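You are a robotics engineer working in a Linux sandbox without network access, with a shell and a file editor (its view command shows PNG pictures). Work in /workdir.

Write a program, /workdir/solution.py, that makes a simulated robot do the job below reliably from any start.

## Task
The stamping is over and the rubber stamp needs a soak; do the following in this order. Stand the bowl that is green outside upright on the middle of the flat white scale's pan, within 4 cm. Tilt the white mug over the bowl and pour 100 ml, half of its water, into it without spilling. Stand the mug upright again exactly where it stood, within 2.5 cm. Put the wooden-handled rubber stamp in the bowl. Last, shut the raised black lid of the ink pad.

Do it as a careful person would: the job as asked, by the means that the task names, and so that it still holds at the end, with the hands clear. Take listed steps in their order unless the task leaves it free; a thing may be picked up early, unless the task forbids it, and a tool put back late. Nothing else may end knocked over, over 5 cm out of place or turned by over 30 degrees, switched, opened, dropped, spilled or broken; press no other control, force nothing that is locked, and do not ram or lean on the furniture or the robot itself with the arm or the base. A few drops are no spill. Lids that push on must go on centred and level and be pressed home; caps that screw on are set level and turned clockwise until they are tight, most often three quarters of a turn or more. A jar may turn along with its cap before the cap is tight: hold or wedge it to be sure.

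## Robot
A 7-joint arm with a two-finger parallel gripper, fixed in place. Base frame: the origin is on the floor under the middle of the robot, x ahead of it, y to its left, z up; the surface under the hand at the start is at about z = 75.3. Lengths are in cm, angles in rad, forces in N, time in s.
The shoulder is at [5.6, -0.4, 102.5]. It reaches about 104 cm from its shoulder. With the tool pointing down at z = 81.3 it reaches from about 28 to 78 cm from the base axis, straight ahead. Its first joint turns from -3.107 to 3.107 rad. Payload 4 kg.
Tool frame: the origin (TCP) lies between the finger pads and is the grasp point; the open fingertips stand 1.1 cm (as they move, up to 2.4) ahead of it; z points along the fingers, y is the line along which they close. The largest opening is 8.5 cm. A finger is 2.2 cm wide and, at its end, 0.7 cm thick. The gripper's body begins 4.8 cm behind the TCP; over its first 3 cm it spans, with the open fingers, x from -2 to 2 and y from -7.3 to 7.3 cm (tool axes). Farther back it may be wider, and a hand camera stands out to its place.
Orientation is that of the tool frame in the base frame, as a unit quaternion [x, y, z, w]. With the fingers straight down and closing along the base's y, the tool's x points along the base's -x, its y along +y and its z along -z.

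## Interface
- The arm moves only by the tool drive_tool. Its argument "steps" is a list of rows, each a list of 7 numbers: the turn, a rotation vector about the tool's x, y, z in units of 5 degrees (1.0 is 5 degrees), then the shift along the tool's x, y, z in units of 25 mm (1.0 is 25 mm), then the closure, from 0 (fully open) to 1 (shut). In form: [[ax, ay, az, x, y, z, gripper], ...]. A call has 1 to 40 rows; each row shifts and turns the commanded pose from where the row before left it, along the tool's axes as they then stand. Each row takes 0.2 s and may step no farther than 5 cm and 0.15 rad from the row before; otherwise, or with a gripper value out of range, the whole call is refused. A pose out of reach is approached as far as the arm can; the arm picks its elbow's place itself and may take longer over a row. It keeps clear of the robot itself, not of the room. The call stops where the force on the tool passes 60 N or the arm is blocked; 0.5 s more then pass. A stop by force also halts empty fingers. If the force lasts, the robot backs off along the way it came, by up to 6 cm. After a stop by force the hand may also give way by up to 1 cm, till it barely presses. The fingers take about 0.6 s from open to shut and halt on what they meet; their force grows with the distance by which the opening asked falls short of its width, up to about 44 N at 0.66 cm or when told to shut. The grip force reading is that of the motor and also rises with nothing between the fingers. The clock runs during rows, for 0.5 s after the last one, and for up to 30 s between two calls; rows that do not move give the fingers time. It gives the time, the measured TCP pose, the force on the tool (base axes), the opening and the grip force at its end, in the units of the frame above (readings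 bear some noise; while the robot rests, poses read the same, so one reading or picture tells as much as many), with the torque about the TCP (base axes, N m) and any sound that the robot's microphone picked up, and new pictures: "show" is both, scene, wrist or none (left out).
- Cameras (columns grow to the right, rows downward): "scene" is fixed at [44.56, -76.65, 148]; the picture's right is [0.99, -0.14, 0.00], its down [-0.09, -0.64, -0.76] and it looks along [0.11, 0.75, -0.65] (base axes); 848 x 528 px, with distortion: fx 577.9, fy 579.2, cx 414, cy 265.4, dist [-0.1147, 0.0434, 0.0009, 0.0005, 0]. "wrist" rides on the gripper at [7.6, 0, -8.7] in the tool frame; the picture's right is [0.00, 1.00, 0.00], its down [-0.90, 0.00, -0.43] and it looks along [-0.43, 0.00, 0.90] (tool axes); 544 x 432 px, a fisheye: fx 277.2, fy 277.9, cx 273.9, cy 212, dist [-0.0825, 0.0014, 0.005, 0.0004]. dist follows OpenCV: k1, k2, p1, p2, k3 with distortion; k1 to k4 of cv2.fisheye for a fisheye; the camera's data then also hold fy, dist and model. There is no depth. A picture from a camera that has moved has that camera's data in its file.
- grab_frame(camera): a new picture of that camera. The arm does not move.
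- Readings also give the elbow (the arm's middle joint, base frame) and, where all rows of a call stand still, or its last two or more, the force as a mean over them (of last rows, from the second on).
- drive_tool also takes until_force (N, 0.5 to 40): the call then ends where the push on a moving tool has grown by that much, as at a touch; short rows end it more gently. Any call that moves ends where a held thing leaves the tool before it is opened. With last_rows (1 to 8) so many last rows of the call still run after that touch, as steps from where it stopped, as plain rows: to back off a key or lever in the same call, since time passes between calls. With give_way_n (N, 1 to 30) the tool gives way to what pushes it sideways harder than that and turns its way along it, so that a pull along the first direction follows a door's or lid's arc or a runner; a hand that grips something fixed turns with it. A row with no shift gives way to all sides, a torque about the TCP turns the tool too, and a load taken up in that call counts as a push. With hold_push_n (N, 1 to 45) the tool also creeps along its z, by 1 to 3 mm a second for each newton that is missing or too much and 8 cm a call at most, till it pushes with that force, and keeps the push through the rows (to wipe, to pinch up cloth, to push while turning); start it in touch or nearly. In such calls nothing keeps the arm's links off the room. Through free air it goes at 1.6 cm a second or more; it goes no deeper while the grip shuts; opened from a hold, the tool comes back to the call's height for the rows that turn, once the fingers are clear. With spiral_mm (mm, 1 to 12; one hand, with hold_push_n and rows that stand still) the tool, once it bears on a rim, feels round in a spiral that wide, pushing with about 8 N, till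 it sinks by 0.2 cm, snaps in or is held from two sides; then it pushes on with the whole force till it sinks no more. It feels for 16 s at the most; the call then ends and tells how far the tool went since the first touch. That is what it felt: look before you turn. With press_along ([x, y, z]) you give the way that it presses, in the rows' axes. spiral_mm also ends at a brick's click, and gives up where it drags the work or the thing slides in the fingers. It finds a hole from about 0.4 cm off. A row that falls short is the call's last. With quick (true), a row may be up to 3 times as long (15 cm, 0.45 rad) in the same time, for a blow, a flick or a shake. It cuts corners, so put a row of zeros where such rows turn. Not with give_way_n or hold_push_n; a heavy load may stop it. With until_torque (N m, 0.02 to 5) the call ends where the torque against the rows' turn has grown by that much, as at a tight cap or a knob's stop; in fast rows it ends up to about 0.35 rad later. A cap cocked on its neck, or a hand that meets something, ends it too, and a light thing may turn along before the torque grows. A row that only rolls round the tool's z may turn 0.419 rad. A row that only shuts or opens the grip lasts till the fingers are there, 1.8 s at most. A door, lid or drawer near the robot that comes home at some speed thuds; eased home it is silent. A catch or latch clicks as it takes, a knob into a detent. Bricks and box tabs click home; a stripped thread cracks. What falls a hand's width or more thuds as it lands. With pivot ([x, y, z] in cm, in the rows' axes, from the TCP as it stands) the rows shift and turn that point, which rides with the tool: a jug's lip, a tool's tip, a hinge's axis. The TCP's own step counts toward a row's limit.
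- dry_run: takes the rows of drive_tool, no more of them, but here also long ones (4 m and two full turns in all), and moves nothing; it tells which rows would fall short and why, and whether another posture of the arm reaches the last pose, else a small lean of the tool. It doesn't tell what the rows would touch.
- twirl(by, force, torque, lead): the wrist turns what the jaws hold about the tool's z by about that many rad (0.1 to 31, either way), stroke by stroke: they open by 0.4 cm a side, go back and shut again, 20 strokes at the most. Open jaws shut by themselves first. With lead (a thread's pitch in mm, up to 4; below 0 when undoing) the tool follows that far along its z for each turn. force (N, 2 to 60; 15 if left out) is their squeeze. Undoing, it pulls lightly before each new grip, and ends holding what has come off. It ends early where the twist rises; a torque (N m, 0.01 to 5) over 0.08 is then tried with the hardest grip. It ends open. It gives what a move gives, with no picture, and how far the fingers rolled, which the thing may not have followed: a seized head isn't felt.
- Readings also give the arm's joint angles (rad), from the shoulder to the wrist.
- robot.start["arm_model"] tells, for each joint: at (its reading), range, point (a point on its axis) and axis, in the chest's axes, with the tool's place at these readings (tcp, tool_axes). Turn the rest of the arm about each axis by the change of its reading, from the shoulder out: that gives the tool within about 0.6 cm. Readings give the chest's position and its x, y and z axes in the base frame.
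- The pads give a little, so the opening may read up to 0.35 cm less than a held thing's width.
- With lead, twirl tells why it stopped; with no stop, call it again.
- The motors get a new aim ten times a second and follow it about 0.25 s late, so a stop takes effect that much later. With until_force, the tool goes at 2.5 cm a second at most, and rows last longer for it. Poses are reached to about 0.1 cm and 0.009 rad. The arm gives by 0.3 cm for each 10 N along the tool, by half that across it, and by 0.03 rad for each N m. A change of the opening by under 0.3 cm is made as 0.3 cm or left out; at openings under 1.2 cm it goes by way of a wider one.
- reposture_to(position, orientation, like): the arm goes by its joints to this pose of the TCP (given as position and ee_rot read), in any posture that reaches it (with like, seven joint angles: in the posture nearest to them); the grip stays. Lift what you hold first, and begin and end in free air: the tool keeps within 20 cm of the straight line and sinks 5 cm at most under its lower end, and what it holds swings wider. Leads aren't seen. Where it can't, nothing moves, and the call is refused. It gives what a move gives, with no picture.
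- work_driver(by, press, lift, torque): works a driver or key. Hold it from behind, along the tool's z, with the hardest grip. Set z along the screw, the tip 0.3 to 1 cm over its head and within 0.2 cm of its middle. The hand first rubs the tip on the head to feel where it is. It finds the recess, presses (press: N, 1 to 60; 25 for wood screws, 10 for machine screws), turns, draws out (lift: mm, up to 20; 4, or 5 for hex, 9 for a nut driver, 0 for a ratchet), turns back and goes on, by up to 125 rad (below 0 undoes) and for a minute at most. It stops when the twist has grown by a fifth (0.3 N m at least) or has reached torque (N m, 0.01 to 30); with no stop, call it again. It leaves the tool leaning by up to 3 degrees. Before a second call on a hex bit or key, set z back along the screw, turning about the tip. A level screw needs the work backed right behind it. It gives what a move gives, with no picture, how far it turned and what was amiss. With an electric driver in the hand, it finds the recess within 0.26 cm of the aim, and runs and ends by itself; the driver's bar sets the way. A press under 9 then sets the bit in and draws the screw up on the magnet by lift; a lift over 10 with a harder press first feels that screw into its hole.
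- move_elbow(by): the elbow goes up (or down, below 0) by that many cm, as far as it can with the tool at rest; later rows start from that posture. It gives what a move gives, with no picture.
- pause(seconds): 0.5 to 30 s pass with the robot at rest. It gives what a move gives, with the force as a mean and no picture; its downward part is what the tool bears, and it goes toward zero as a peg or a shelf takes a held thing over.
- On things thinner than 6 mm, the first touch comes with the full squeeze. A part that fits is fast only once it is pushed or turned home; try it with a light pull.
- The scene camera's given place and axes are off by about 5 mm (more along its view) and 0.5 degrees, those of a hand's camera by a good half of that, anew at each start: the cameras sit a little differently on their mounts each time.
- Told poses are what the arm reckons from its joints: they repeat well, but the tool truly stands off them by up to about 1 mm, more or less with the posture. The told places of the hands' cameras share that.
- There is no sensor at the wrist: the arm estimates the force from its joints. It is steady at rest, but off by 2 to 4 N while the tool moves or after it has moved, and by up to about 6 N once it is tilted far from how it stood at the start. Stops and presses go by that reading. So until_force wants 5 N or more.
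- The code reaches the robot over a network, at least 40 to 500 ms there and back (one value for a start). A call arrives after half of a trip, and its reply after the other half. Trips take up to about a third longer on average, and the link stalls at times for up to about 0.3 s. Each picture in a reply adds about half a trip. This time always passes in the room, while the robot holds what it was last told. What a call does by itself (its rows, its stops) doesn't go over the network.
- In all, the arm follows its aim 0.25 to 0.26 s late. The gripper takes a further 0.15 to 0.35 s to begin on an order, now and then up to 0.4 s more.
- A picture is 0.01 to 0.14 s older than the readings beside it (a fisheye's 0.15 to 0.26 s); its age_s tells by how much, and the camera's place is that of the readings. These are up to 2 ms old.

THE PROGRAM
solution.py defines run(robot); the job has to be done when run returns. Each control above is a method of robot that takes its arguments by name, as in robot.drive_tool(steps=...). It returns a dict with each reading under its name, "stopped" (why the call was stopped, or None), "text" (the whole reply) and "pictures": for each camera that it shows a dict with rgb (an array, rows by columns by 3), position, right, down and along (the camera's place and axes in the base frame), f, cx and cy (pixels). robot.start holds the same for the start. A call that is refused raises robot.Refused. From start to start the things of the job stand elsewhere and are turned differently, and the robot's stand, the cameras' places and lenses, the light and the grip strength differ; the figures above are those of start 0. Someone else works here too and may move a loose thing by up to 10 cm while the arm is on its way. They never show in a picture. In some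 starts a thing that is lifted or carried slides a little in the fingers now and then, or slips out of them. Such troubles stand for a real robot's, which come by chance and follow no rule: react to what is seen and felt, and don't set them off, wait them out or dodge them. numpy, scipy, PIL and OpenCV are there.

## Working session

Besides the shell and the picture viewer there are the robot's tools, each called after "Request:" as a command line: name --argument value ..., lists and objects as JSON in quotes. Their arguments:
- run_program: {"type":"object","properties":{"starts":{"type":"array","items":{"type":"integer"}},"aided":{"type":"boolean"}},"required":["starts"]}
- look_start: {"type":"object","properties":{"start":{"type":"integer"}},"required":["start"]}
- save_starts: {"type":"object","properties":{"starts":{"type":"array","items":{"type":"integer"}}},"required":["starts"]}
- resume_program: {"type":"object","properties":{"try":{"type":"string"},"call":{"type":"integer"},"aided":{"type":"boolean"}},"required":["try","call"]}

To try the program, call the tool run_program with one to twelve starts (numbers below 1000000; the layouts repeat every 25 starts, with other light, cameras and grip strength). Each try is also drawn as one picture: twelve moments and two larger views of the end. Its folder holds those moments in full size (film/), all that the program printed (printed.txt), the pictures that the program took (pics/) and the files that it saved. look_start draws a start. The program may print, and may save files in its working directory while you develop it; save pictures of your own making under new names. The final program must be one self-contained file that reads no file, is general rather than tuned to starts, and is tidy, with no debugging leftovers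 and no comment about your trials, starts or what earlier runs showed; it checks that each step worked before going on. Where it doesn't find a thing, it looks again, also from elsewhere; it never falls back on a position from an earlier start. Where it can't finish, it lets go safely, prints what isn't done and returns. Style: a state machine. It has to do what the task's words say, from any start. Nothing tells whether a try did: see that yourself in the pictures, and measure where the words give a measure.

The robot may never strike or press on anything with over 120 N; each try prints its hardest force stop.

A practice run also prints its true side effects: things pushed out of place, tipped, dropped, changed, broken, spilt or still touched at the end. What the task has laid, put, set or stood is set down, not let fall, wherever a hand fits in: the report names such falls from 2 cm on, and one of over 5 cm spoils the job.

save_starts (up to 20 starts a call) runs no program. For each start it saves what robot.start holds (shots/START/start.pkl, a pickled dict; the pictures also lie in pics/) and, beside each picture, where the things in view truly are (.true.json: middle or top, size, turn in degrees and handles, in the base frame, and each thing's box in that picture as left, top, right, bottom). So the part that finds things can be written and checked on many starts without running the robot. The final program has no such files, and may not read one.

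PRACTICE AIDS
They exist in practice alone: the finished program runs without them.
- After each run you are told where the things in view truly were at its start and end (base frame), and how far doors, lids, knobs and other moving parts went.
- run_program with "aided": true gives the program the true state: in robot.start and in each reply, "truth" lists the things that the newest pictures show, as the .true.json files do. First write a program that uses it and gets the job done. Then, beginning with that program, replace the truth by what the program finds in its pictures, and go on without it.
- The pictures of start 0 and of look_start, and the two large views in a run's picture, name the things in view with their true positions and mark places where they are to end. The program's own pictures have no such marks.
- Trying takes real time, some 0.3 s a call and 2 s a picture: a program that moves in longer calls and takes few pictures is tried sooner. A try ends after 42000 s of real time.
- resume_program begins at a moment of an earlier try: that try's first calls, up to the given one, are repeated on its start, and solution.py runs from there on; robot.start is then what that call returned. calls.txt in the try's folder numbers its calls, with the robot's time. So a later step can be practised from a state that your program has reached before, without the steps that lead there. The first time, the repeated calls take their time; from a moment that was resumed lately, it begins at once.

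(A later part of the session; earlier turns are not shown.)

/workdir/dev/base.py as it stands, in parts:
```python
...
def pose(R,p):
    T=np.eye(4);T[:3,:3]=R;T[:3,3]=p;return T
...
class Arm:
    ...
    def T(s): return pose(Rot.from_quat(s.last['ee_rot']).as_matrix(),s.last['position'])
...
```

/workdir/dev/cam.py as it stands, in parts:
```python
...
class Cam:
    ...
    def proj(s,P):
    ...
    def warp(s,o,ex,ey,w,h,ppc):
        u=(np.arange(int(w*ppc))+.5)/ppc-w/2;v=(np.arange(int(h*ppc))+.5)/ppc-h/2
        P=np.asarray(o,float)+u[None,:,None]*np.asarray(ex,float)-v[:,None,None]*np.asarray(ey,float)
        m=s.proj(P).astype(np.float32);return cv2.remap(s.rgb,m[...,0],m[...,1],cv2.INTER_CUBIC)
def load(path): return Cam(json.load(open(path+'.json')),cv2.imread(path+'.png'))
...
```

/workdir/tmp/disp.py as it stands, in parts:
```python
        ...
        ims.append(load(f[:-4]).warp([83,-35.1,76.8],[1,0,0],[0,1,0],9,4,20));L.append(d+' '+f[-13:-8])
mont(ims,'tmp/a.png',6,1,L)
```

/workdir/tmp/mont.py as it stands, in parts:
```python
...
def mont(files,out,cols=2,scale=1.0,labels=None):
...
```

```bash
cd /workdir && python3 - <<'E'
import sys,glob;sys.path[:0]=['dev','tmp']
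from cam import *;from mont import mont
ims=[];L=[]
for d in ('20','120'):
    for f in sorted(glob.glob(f'runs/008_start{d}/pics/*_scene.png'))[1:]:
        w=f.replace('scene','wrist')
        for g in (f,w):
            ims.append(load(g[:-4]).warp([78,-40.1,76.8],[1,0,0],[0,1,0],9,4,18));L.append(d+' '+g[-13:-8])
mont(ims,'tmp/a.png',10,1,L)
ims=[]
for d,b in (('20',[78.5,-28,82]),('120',[78,5,81])):
    S=sorted(glob.glob(f'runs/008_start{d}/pics/*_scene.png'))
    for f in S[2:4]:
        c=load(f[:-4]);u,v=c.proj(b).astype(int)
        ims.append(cv2.resize(c.rgb[max(v-72,0):v+72,max(u-75,0):u+75],None,fx=3,fy=3,interpolation=cv2.INTER_CUBIC))
    ims.append(cv2.imread(S[3].replace('scene','wrist'))[:,94:])
    ims.append(cv2.imread(S[-1 if d=='20' else -2].replace('scene','wrist'))[:,94:])
mont(ims,'tmp/b.png',4,1)
E
```

```text
(no output)
```

View /workdir/tmp/a.png

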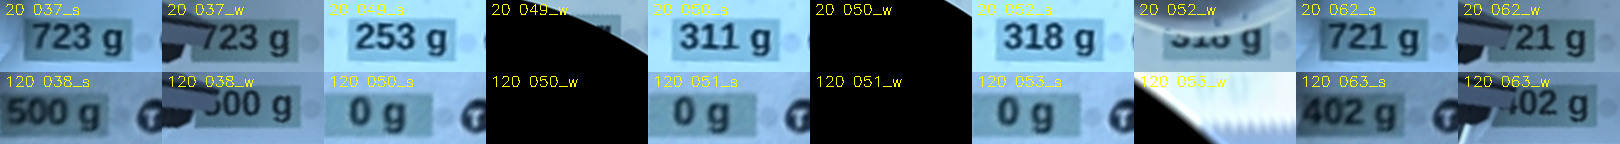

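View /workdir/tmp/b.png

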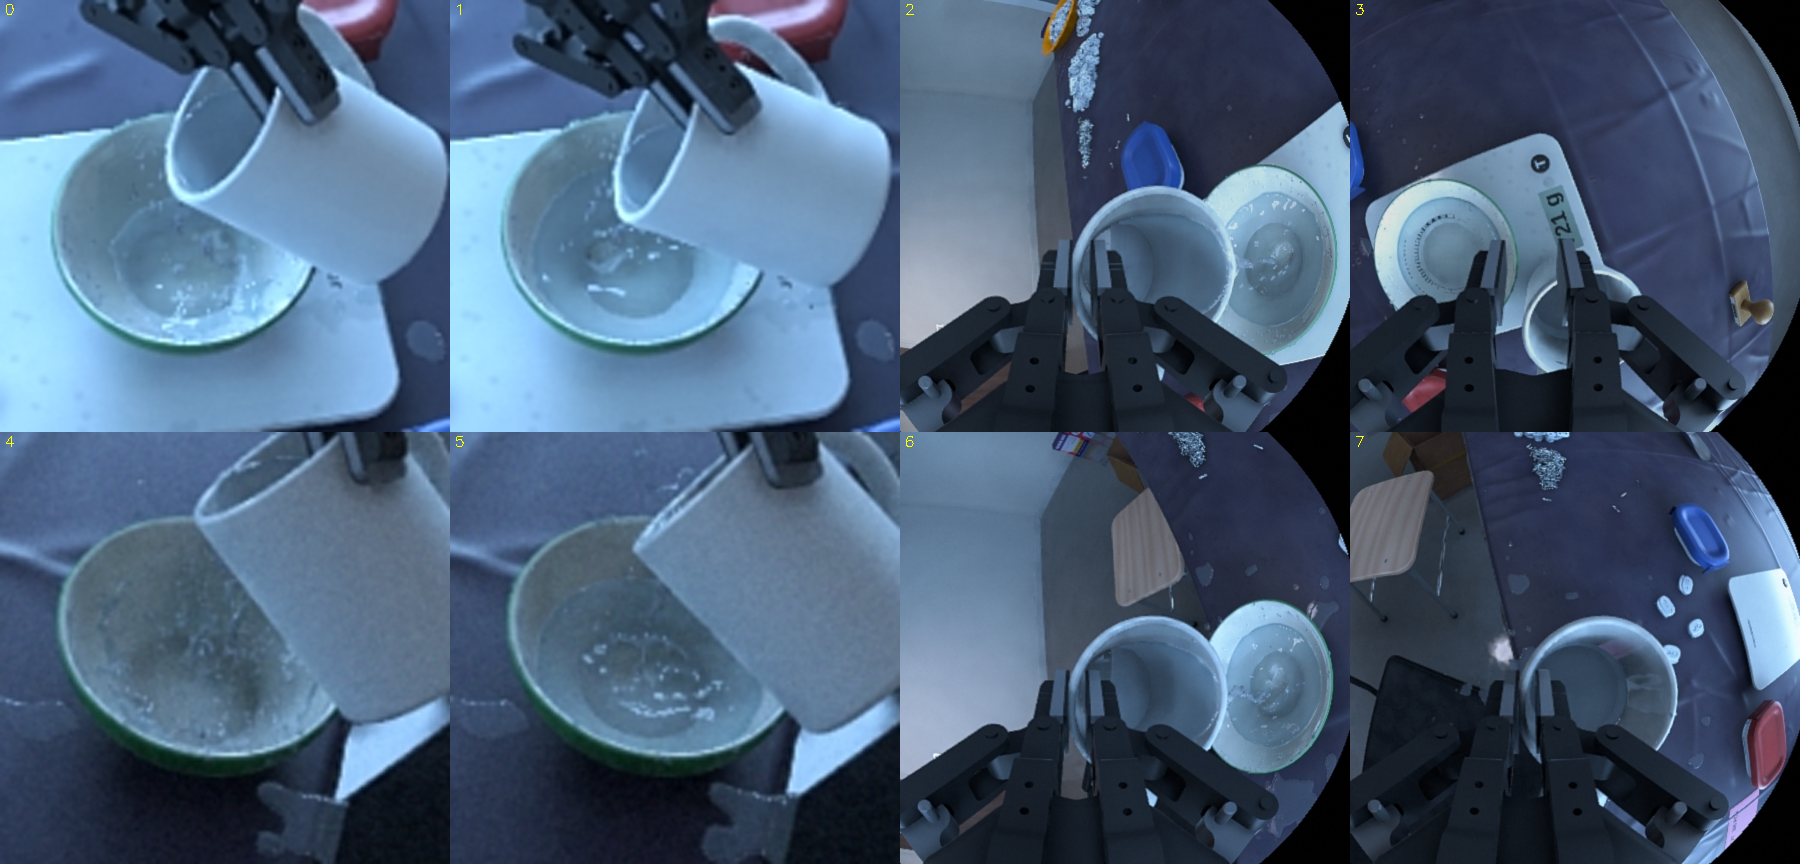

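```bash
cd /workdir
cat > tmp/colors.py <<'E'
import sys,glob,json;sys.path[:0]=['dev','tmp']
from cam import *
out={}
def samp(c,P):
    u=c.proj(P);H,W=c.rgb.shape[:2]
    if not(5<u[0]<W-5 and 5<u[1]<H-5):return None
    x,y=u.round().astype(int);return c.rgb[y-1:y+2,x-1:x+2].reshape(-1,3).mean(0)[::-1]
for f in sorted(glob.glob('shots/*/pics/000_scene.png')):
    c=load(f[:-4]);T={t['name']:t for t in json.load(open(f[:-4]+'.true.json'))['things']}
    p=np.array(T['table scale pan']['top']);yw=np.radians(T['table scale pan']['yaw']);ex=np.array([np.cos(yw),np.sin(yw),0]);ey=np.array([-np.sin(yw),np.cos(yw),0])
    w=samp(c,p)
    def add(n,P):
        s=samp(c,P)
        if s is not None: out.setdefault(n,[]).append(np.r_[s,np.log((s+4)/(w+4))])
    add('white',p)
    b=np.array(T['weighing bowl']['centre']);d=c.p-b;d[2]=0;d/=np.linalg.norm(d)
    add('bowlin',b-d*4.5+[0,0,.5]);
    if (c.p-b)[2]/np.linalg.norm((c.p-b)[:2])<1.1:add('green',b+d*5.8+[0,0,1.3])
    m=np.array(T['mug']['centre'])-1.9*np.array([np.cos(np.radians(T['mug']['yaw'])),np.sin(np.radians(T['mug']['yaw'])),0]);d=c.p-m;d[2]=0;d/=np.linalg.norm(d)
    add('mugwall',m+d*3.9);add('mugin',m+[0,0,4.8]+d*2)
    add('knob',np.array(T['rubber stamp']['handles'][0]))
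    add('cloth',p-ex*33+ey*38-[0,0,1.8]);add('cloth2',p+ex*16-ey*8-[0,0,1.8]);add('sheen',p-ex*10-ey*35-[0,0,1.8])
    add('bluebox',p+ex*15+ey*11.2+[0,0,1.5]);add('red',p-ex*17+ey*8.7+[0,0,2.5]);add('pink',p-ex*33+ey*10-[0,0,1.8])
    add('display',p-ey*10.4-ex*2.3)
    if (c.p-p)@ey<0: add('cushion',p-ex*32.3-ey*9.5-[0,0,.3])
    add('lid',np.array(T['ink pad lid']['centre'])+[0,0,1])
    add('flask',p-ex*50-ey*32.3+[0,0,7]);add('sponge',p-ex*45+ey*22.7+[0,0,1.4])
np.set_printoptions(precision=2,suppress=True,linewidth=200)
for n,v in out.items():
    v=np.array(v);L=np.log(v[:,:3]+4);q=lambda a:np.percentile(a,[5,50,95])
    print(f'{n:8s}',len(v),'G',q(v[:,1]).round(0),'abs r-g',q(L[:,0]-L[:,1]),'b-g',q(L[:,2]-L[:,1]),'| rel g',q(v[:,4]),'r-g',q(v[:,3]-v[:,4]),'b-g',q(v[:,5]-v[:,4]))
E
python3 tmp/colors.py
```

```text
white    33 G [169. 198. 224.] abs r-g [-0.28 -0.25 -0.21] b-g [0.12 0.17 0.2 ] | rel g [0. 0. 0.] r-g [0. 0. 0.] b-g [0. 0. 0.]
bowlin   33 G [ 97. 162. 240.] abs r-g [-0.27 -0.2  -0.15] b-g [0.04 0.11 0.16] | rel g [-0.6  -0.27  0.14] r-g [0.   0.03 0.09] b-g [-0.1  -0.04 -0.02]
green    13 G [ 35. 102. 146.] abs r-g [-1.27 -0.92 -0.32] b-g [-0.43 -0.29  0.26] | rel g [-1.77 -0.63 -0.35] r-g [-1.01 -0.68 -0.06] b-g [-0.6  -0.41  0.07]
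mugwall  33 G [ 73. 108. 241.] abs r-g [-0.29 -0.21 -0.11] b-g [0.01 0.15 0.24] | rel g [-0.93 -0.5   0.17] r-g [-0.02  0.02  0.11] b-g [-0.09  0.    0.06]
mugin    33 G [ 62.  81. 174.] abs r-g [-0.36 -0.3  -0.22] b-g [0.16 0.23 0.28] | rel g [-1.07 -0.88 -0.09] r-g [-0.1  -0.06  0.03] b-g [-0.02  0.06  0.15]
knob     33 G [ 55. 109. 162.] abs r-g [-0.06  0.02  0.1 ] b-g [-0.23 -0.17 -0.02] | rel g [-1.15 -0.57 -0.19] r-g [0.21 0.26 0.34] b-g [-0.41 -0.33 -0.19]
cloth    30 G [ 36.  58. 120.] abs r-g [-0.29 -0.18 -0.12] b-g [0.25 0.35 0.42] | rel g [-1.61 -1.18 -0.45] r-g [-0.03  0.06  0.11] b-g [0.06 0.19 0.3 ]
cloth2   29 G [49. 65. 89.] abs r-g [-0.26 -0.2  -0.12] b-g [0.29 0.38 0.43] | rel g [-1.29 -1.06 -0.68] r-g [-0.01  0.04  0.12] b-g [0.12 0.2  0.31]
bluebox  33 G [69. 78. 91.] abs r-g [-0.68 -0.58 -0.51] b-g [0.61 0.7  0.76] | rel g [-0.98 -0.9  -0.79] r-g [-0.4  -0.35 -0.26] b-g [0.45 0.55 0.63]
red      33 G [ 52.  61. 116.] abs r-g [0.22 0.66 0.77] b-g [0.15 0.19 0.26] | rel g [-1.24 -1.12 -0.57] r-g [0.49 0.9  0.99] b-g [-0.01  0.03  0.09]
pink     33 G [127. 146. 179.] abs r-g [0.02 0.12 0.17] b-g [0.31 0.35 0.39] | rel g [-0.36 -0.3  -0.12] r-g [0.29 0.37 0.41] b-g [0.13 0.19 0.24]
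display  33 G [ 99. 175. 202.] abs r-g [-0.43 -0.31 -0.27] b-g [0.11 0.15 0.19] | rel g [-0.62 -0.15  0.02] r-g [-0.16 -0.08 -0.01] b-g [-0.05 -0.01  0.03]
cushion  15 G [64. 78. 92.] abs r-g [-0.63 -0.54 -0.46] b-g [0.79 0.88 0.96] | rel g [-1.03 -0.93 -0.84] r-g [-0.36 -0.26 -0.21] b-g [0.62 0.73 0.8 ]
lid      33 G [13. 32. 46.] abs r-g [-0.41 -0.3  -0.2 ] b-g [0.33 0.43 0.52] | rel g [-2.35 -1.68 -1.45] r-g [-0.14 -0.04  0.03] b-g [0.17 0.27 0.38]
sponge   32 G [ 74.  86. 104.] abs r-g [-0.82 -0.72 -0.59] b-g [-0.15 -0.08  0.01] | rel g [-0.88 -0.79 -0.68] r-g [-0.57 -0.48 -0.35] b-g [-0.3  -0.25 -0.15]
sheen    24 G [ 54.  84. 140.] abs r-g [-0.3  -0.23 -0.13] b-g [0.23 0.35 0.42] | rel g [-1.23 -0.82 -0.31] r-g [-0.04  0.01  0.11] b-g [0.08 0.17 0.3 ]
flask    28 G [ 41.  61. 103.] abs r-g [-1.1  -1.01 -0.87] b-g [-0.38 -0.34 -0.28] | rel g [-1.4  -1.18 -0.7 ] r-g [-0.84 -0.76 -0.65] b-g [-0.55 -0.51 -0.43]
```

```bash
cd /workdir && ls && cat dev/base.py && cat dev/cam.py
```

```text
dev
pics
runs
shots
solution.py
start0
tmp
import numpy as np, cv2, json, pickle
from scipy.spatial.transform import Rotation as Rot
UP=np.array([0,0,1.])
def unit(v):
    v=np.asarray(v,float); return v/np.linalg.norm(v)
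def pose(R,p):
    T=np.eye(4);T[:3,:3]=R;T[:3,3]=p;return T
def aim(az,pitch,roll=0.):
    """tool z at azimuth az, pitch below horizontal; roll 0: camera on top / far side"""
    z=np.array([np.cos(az)*np.cos(pitch),np.sin(az)*np.cos(pitch),-np.sin(pitch)])
    x=np.array([np.cos(az)*np.sin(pitch),np.sin(az)*np.sin(pitch),np.cos(pitch)])
    return np.c_[x,np.cross(z,x),z]@Rot.from_rotvec([0,0,roll]).as_matrix()
class Arm:
    def __init__(s,robot):
        s.r=robot; s.last=robot.start; s.grip=0.
        s.cmd=s.T
    @property
    def T(s): return pose(Rot.from_quat(s.last['ee_rot']).as_matrix(),s.last['position'])
    def rows(s,poses,grip):
        rows=[];a=s.cmd
        for b in poses:
            d=np.linalg.inv(a)@b
            rows.append([*(Rot.from_matrix(d[:3,:3]).as_rotvec()/np.radians(5)),*(d[:3,3]/2.5),grip]);a=b
        return [[float(x) for x in r] for r in rows]
    def line(s,a,b,v=3.,w=.1,ease=True,n=None):
        rv=Rot.from_matrix(a[:3,:3].T@b[:3,:3]).as_rotvec();dp=b[:3,3]-a[:3,3]
        if n is None: n=max(1,int(np.ceil((1.5 if ease else 1)*max(np.linalg.norm(dp)/v,np.linalg.norm(rv)/w))))
        t=np.arange(1,n+1)/n
        if ease: t=t*t*(3-2*t)
        return [pose(a[:3,:3]@Rot.from_rotvec(rv*u).as_matrix(),a[:3,3]+dp*u) for u in t]
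    def follow(s,poses,show=None,**kw):
        for i in range(0,len(poses),40):
            part=poses[i:i+40];k=dict(kw)
            if show and i+40>=len(poses):k['show']=show
            s.last=s.r.drive_tool(steps=s.rows(part,s.grip),**k)
            s.cmd=part[-1]
            if s.last['stopped']:
                print('STOPPED',s.last['stopped']); s.cmd=s.T; break
        e=np.linalg.inv(poses[-1])@s.T
        print('t',s.last['time'],s.last['position'],'F',s.last['ft_force'],'w',s.last['grip_width'])
        return s.last
    def go(s,T,v=4.5,w=.14,show=None,ease=True,**kw):
        return s.follow(s.line(s.cmd,T,v,w,ease),show,**kw)
    def setgrip(s,g,n=5,show=None):
        s.grip=g; return s.follow([s.cmd]*n,show)
CAMP=np.array([7.6,0,-8.7]); CAMD=unit([-.43,0,.9])
def lookpose(target,dist,az,elev,roll=0.):
    """camera looks at target from dist with depression elev"""
    R=aim(az,elev-np.arctan2(.43,.9),roll)
    c=np.asarray(target)-R@CAMD*dist
    return pose(R,c-R@CAMP)
def truth(rep): return {t['name']:t for t in rep.get('truth',[])}
class Kin:
    def __init__(s,start):
        m=start['arm_model'];A=np.array(start['chest axes']).T;c=np.array(start['chest position'])
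        s.at=np.array(m['at']);s.lo,s.hi=np.array(m['range']).T
        s.pt=np.array(m['point'])@A.T+c;s.ax=np.array([unit(A@a) for a in m['axis']])
        s.T0=pose(Rot.from_matrix(A@np.array(m['tool_axes']).T).as_matrix(),A@m['tcp']+c)
    def fk(s,q):
        R=np.eye(3);t=np.zeros(3);P=[];W=[]
        for i in range(7):
            P.append(R@s.pt[i]+t);W.append(R@s.ax[i])
            Q=cv2.Rodrigues(s.ax[i]*(q[i]-s.at[i]))[0]
            t=t+R@(s.pt[i]-Q@s.pt[i]);R=R@Q
        return pose(R,t)@s.T0,np.array(P),np.array(W)
    def ik(s,T,q,n=60):
        q=np.array(q,float)
        for _ in range(n):
            F,P,W=s.fk(q)
            e=np.r_[(T[:3,3]-F[:3,3])/30,cv2.Rodrigues(T[:3,:3]@F[:3,:3].T)[0].ravel(),-.1*q[2]]
            J=np.vstack([np.cross(W,F[:3,3]-P).T/30,W.T,[0,0,.1,0,0,0,0]])
            d=np.linalg.solve(J.T@J+1e-4*np.eye(7),J.T@e)
            q=np.clip(q+d*min(1,.4/max(abs(d).max(),1e-9)),s.lo,s.hi)
            if abs(d).max()<1e-4:break
        return q,np.linalg.norm(e[:6])
def show(a,*names):
    t=truth(a.last)
    for n in names:
        d=t.get(n)
        if d: print('   TRUE',n,d['centre'],{k:v for k,v in d.items() if k in('yaw','tilt','now')})
def horiz(az): return np.array([np.cos(az),np.sin(az),0.])
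def shift(T,d): U=T.copy();U[:3,3]+=d;return U
def yawed(p,az): return pose(Rot.from_rotvec(UP*az).as_matrix(),p)
import numpy as np, cv2, json
class Cam:
    def __init__(s,d,rgb=None):
        s.p=np.array(d['position'],float);s.R=np.array([d['right'],d['down'],d['along']],float)
        s.f=np.array([d['f'],d['fy']]);s.c=np.array([d['cx'],d['cy']]);s.k=np.array(d['dist'],float);s.fish=d['model']=='fisheye';s.rgb=rgb
    def proj(s,P):
        X=(np.asarray(P,float)-s.p)@s.R.T;k=s.k
        if s.fish:
            r=np.hypot(X[...,0],X[...,1])+1e-9;t=np.arctan2(r,X[...,2]);t2=t*t
            u=X[...,:2]*(t*(1+t2*(k[0]+t2*(k[1]+t2*(k[2]+t2*k[3]))))/r)[...,None]
        else:
            x=X[...,0]/X[...,2];y=X[...,1]/X[...,2];r2=x*x+y*y;g=1+r2*(k[0]+r2*(k[1]+r2*k[4]))
            u=np.stack([x*g+2*k[2]*x*y+k[3]*(r2+2*x*x),y*g+k[2]*(r2+2*y*y)+2*k[3]*x*y],-1)
        return u*s.f+s.c
    def warp(s,o,ex,ey,w,h,ppc):
        u=(np.arange(int(w*ppc))+.5)/ppc-w/2;v=(np.arange(int(h*ppc))+.5)/ppc-h/2
        P=np.asarray(o,float)+u[None,:,None]*np.asarray(ex,float)-v[:,None,None]*np.asarray(ey,float)
        m=s.proj(P).astype(np.float32);return cv2.remap(s.rgb,m[...,0],m[...,1],cv2.INTER_CUBIC)
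def load(path): return Cam(json.load(open(path+'.json')),cv2.imread(path+'.png'))
def grid(im,w,h,ppc,gain=1.):
    im=np.clip(im*float(gain),0,255).astype(np.uint8);o=im.copy()
    for x in range(-int(w/2),int(w/2)+1): cv2.line(o,(int((x+w/2)*ppc),0),(int((x+w/2)*ppc),9999),(0,0,255) if x%5==0 else (0,255,255),1)
    for y in range(-int(h/2),int(h/2)+1): cv2.line(o,(0,int((y+h/2)*ppc)),(9999,int((y+h/2)*ppc)),(0,0,255) if y%5==0 else (0,255,255),1)
    return cv2.addWeighted(im,.75,o,.25,0)
def side(c,o,w,h,ppc):
    d=np.array(o)-c.p;d[2]=0;d/=np.linalg.norm(d)
    return c.warp(o,np.cross(d,[0,0,1]),[0,0,1],w,h,ppc)
```

```bash
cd /workdir && cat dev/exp2.py && cat dev/exp5.py && cat tmp/mont.py && ls runs shots tmp dev
```

```text
def show(a,*names):
    t=truth(a.last)
    for n in names: print('   TRUE',t.get(n))
def horiz(az): return np.array([np.cos(az),np.sin(az),0.])
def shift(T,d): U=T.copy();U[:3,3]+=d;return U
def run(robot):
    a=Arm(robot); r=np.radians; K=Kin(robot.start); tr=truth(robot.start)
    T=pose(aim(0,r(65),0),[60,-10,105])
    q,e=K.ik(T,[-.4,.3,0,1.5,0,1.2,0])
    a.last=robot.reposture_to(position=T[:3,3].tolist(),orientation=Rot.from_matrix(T[:3,:3]).as_quat().tolist(),like=q.tolist());a.cmd=T
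    b=np.array(tr['weighing bowl']['centre']);b[2]=75
    al=r(25);be=r(30);u=horiz(r(-100));t=np.cross(UP,u)
    n=u*np.cos(al)-UP*np.sin(al);d=-u*np.sin(al)-UP*np.cos(al)
    z=d*np.cos(be)+t*np.sin(be);y=n;R=np.c_[np.cross(y,z),y,z]
    G=pose(R,b+u*6.1+UP*5.0)
    a.grip=.5
    a.go(shift(G,-z*7),show='both')
    a.go(G,v=2,show='both')
    a.setgrip(1.,6,'both');show(a,'weighing bowl')
    a.go(shift(G,UP*6),v=1.5,show='both');show(a,'weighing bowl')
    p=np.array(tr['table scale pan']['top'])
    M=pose(Rot.from_rotvec(UP*r(-35)).as_matrix(),p)@pose(np.eye(3),-b)@G
    a.go(shift(M,UP*4.2),v=2.5,show='both');show(a,'weighing bowl')
    a.go(shift(M,UP*1.),v=1)
    a.go(shift(M,-UP*.8),v=.2,ease=False,until_force=6,show='both');show(a,'weighing bowl')
    a.setgrip(.6,6,'both');show(a,'weighing bowl')
    a.go(shift(a.cmd,-M[:3,2]*7),v=1.5,show='both');show(a,'weighing bowl')
    a.grip=0
    a.go(lookpose(p+[0,-10,0],22,r(-20),r(75)),show='both')
    m=tr['mug'];h=horiz(r(m['yaw']));c=np.array(m['centre'])-1.9*h;c[2]=75
    G=pose(aim(r(5),r(45)),c+UP*7.2);f=horiz(r(5))
    a.go(shift(G,-f*7+UP*10))
    a.go(shift(G,-f*7),show='both')
    a.go(G,v=1,show='both');show(a,'mug')
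    a.setgrip(1.,6,'both');show(a,'mug')
    a.go(shift(G,UP*8),v=1,show='both');show(a,'mug')
    psi=r(-60); lip=horiz(r(5)+psi)
    L=pose(np.c_[lip,np.cross(UP,lip),UP],c+UP*9.5+lip*3.9)
    LG=np.linalg.inv(L)@G
    l=horiz(r(-100))
    def at(th):
        R=np.c_[l,np.cross(UP,l),UP]@Rot.from_rotvec([0,th,0]).as_matrix()
        return pose(R,p-l*2+UP*(5.8+min(9.5*np.cos(th),4.2/max(np.tan(th),1e-3))))@LG
    a.go(at(0),v=2.5,w=.08,show='both');show(a,'mug')
    a.follow([at(r(x)) for x in np.linspace(0,38,14)[1:]],show='both');show(a,'mug')
    th=38
    for nx in (42,46,50,54,58,62):
        a.follow([at(r(x)) for x in np.linspace(th,nx,6)[1:]]+[at(r(nx))]*10,show='both');show(a,'mug','weighing bowl');th=nx
    print(a.last['text'])
    a.follow([at(r(x)) for x in np.linspace(th,0,20)[1:]],show='both');show(a,'mug')
    a.go(shift(G,UP*8),v=2.5,w=.08)
    a.go(shift(G,UP*1),v=1.5)
    a.go(shift(G,-UP*.8),v=.2,ease=False,until_force=6,show='both');show(a,'mug')
    a.setgrip(0.,6)
    a.go(shift(a.cmd,-f*7),v=1,show='both');show(a,'mug')
    a.go(shift(a.cmd,UP*12))
    a.go(lookpose(p+[0,-6,0],22,r(-20),r(75)),show='both')
    s=np.array(tr['rubber stamp']['centre']);s[2]=75
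    G=pose(aim(r(-20),r(55)),s+UP*6.3)
    a.grip=.3
    a.go(shift(G,UP*8));a.go(G,v=1.5,show='both');a.setgrip(1.,6,'both');show(a,'rubber stamp')
    a.go(shift(G,UP*9),v=1.5,show='both');show(a,'rubber stamp')
    M=shift(G,p-s+UP*.7)
    a.go(shift(M,UP*7),v=2.5,show='both');a.go(shift(M,UP*1.2),v=1.5)
    a.go(shift(M,-UP*.8),v=.2,ease=False,until_force=6,show='both');show(a,'rubber stamp')
    a.setgrip(.4,6,'both');a.go(shift(a.cmd,UP*10),v=1.5,show='both');show(a,'rubber stamp')
    lid=tr['ink pad lid'];hp=np.array(lid['pivot']);back=horiz(r(94))
    R=aim(r(4),r(80));a.grip=1.
    def tip(ang,rad=5.8,off=1.2):
        e=back*-np.cos(ang)+UP*np.sin(ang);n=back*np.sin(ang)+UP*np.cos(ang)
        return pose(R,hp+e*rad+n*off-R[:,2]*2.0)
    a.go(shift(tip(r(115)),UP*10));a.go(tip(r(115)),v=1.5,show='both')
    for hi,lo in ((115,95),(95,80),(80,60),(60,30),(30,0)):
        a.follow([tip(r(x)) for x in np.linspace(hi,lo,9)[1:]],show='both');show(a,'ink pad lid','ink pad')
    a.go(shift(a.cmd,-UP*1.5),v=.2,ease=False,until_force=8,show='both');show(a,'ink pad lid','ink pad');print(a.last['text'])
    a.go(shift(a.cmd,UP*12),show='both');show(a,'ink pad lid','ink pad')
VAR={587.8:('pinch',0,1.,3.),550.7:('pinch',0,1.,7.),461.9:('body',-60,1.,3.),547.1:('body',-30,1.,5.)}
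def mugpose(a,tr):
    m=truth(a.last).get('mug') or tr['mug'];c=np.array(m['centre'])-1.9*horiz(np.radians(m['yaw']));c[2]=m['foot_top_z'][0];return c
def run(robot):
    a=Arm(robot); r=np.radians; K=Kin(robot.start); tr=truth(robot.start)
    kind,psi,OFF,rate=VAR[round(robot.start['pictures']['scene']['f'],1)];print(kind,psi,OFF,rate);GAP=.8
    a.go(shift(a.cmd,UP*8))
    T=pose(aim(0,r(65),0),[60,-10,105])
    q,e=K.ik(T,[-.4,.3,0,1.5,0,1.2,0])
    a.last=robot.reposture_to(position=T[:3,3].tolist(),orientation=Rot.from_matrix(T[:3,:3]).as_quat().tolist(),like=q.tolist());a.cmd=T
    a.follow([T],show='wrist');tr.update(truth(a.last))
    b=np.array(tr['weighing bowl']['centre']);b[2]=75
    al=r(18);be=r(30);u=horiz(r(-100));t=np.cross(UP,u)
    n=u*np.cos(al)-UP*np.sin(al);d=-u*np.sin(al)-UP*np.cos(al)
    z=d*np.cos(be)+t*np.sin(be);y=n;R=np.c_[np.cross(y,z),y,z]
    G=pose(R,b+u*6.1+UP*5.1)
    a.grip=.5
    a.go(shift(G,-z*7),show='wrist');show(a,'weighing bowl')
    b=np.array(truth(a.last)['weighing bowl']['centre']);b[2]=75;G=pose(R,b+u*6.1+UP*5.1)
    a.go(shift(G,-z*7));a.go(G,v=2)
    a.setgrip(1.,6)
    a.go(shift(G,UP*6),v=1.5,show='wrist');show(a,'weighing bowl')
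    p=np.array(tr['table scale pan']['top'])
    M=yawed(p,r(-35))@pose(np.eye(3),-b)@G
    a.go(shift(M,UP*4.2),v=2.5,show='wrist');show(a,'weighing bowl')
    a.go(shift(M,UP*1.),v=1)
    a.go(shift(M,-UP*1.5),v=.2,ease=False,until_force=6)
    a.setgrip(.6,6)
    a.go(shift(a.cmd,-M[:3,2]*7),v=1.5,show='wrist');show(a,'weighing bowl')
    b=np.array(truth(a.last)['weighing bowl']['centre']);b[2]=76.8
    a.go(shift(a.cmd,UP*8))
    def grasp(c,az):
        f=horiz(az)
        if kind=='body': return pose(aim(az,r(45)),c+UP*7.2),-f*7,0.,horiz(az+r(psi))
        u=horiz(az+r(90));return pose(aim(az,r(55)),c+u*3.5-f*.5+UP*9.4),UP*5,.7,-u
    def pick(c,az):
        G,back,g,lip=grasp(c,az);a.grip=g
        a.go(shift(G,back+UP*9),show='wrist');show(a,'mug')
        c=mugpose(a,tr);G,back,g,lip=grasp(c,az)
        a.go(shift(G,back+UP*9));a.go(shift(G,back));a.go(G,v=1);a.setgrip(1.,6)
        a.go(shift(G,UP*7),v=1,show='wrist');show(a,'mug');return G,c,lip
    def weigh(show_last):
        c=p+[-6.8,-8.9,0];W,back,g,_=grasp(c,r(-40))
        a.go(shift(W,UP*7),v=2.5,w=.08);a.go(shift(W,UP*1),v=1.5);a.go(shift(W,-UP*1.5),v=.2,ease=False,until_force=7)
        a.setgrip(g,6);a.go(shift(a.cmd,back),v=1);a.go(shift(a.cmd,UP*10))
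        a.go(lookpose(p+[1.5,-8,0],25,r(-20),r(88)));a.setgrip(g,5,'both');show(a,'mug','weighing bowl');return c
    pick(mugpose(a,tr),r(-7));c=weigh(0)
    G,c,lip=pick(c,r(-40))
    L=pose(np.c_[lip,np.cross(UP,lip),UP],c+UP*9.5+lip*3.9)
    LG=np.linalg.inv(L)@G
    l=horiz(r(-105))
    def at(th):
        R=np.c_[l,np.cross(UP,l),UP]@Rot.from_rotvec([0,th,0]).as_matrix()
        return pose(R,b+l*OFF+UP*(5.+GAP+min(9.5*np.cos(th),(6.2+OFF)/max(np.tan(th),1e-3))))@LG
    a.go(at(0),v=2.5,w=.08)
    a.follow([at(r(x)) for x in np.linspace(0,36,14)[1:]],show='wrist');show(a,'mug')
    for lo,hi in ((36,53),(53,64)):
        a.follow([at(r(x)) for x in np.linspace(lo,hi,int((hi-lo)/rate*5)+1)[1:]],show='both');show(a,'mug')
    a.follow([at(r(x)) for x in np.linspace(64,0,14)[1:]]);show(a,'mug')
    a.follow([a.cmd]*6,show='both')
    weigh(1)
import sys,cv2,numpy as np
def mont(files,out,cols=2,scale=1.0,labels=None):
    ims=[]
    for i,f in enumerate(files):
        im=cv2.imread(f) if isinstance(f,str) else f
        im=cv2.resize(im,None,fx=scale,fy=scale,interpolation=cv2.INTER_AREA if scale<1 else cv2.INTER_CUBIC)
        lab=labels[i] if labels else (f if isinstance(f,str) else str(i))
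        cv2.putText(im,str(lab),(4,14),0,0.5,(0,255,255),1)
        ims.append(im)
    H=max(i.shape[0] for i in ims);W=max(i.shape[1] for i in ims)
    rows=(len(ims)+cols-1)//cols
    o=np.zeros((rows*H,cols*W,3),np.uint8)
    for k,i in enumerate(ims):
        o[k//cols*H:k//cols*H+i.shape[0],k%cols*W:k%cols*W+i.shape[1]]=i
    cv2.imwrite(out,o)
if __name__=='__main__':
    mont(sys.argv[4:],sys.argv[1],int(sys.argv[2]),float(sys.argv[3]))
dev:
base.py
cam.py
exp1.py
exp2.py
exp3.py
exp4.py
exp5.py

runs:
003_start0
004_start0
005_start0
006_start0
008_start120
008_start20
008_start45
008_start95

shots:
0
1
10
11
12
120
13
14
145
15
16
17
170
18
19
195
2
20
21
22
23
24
25
3
4
45
5
6
7
70
8
9
95

tmp:
a.png
b.png
colors.py
disp.py
m0.png
m1.png
m2.png
m3.png
mont.py
```

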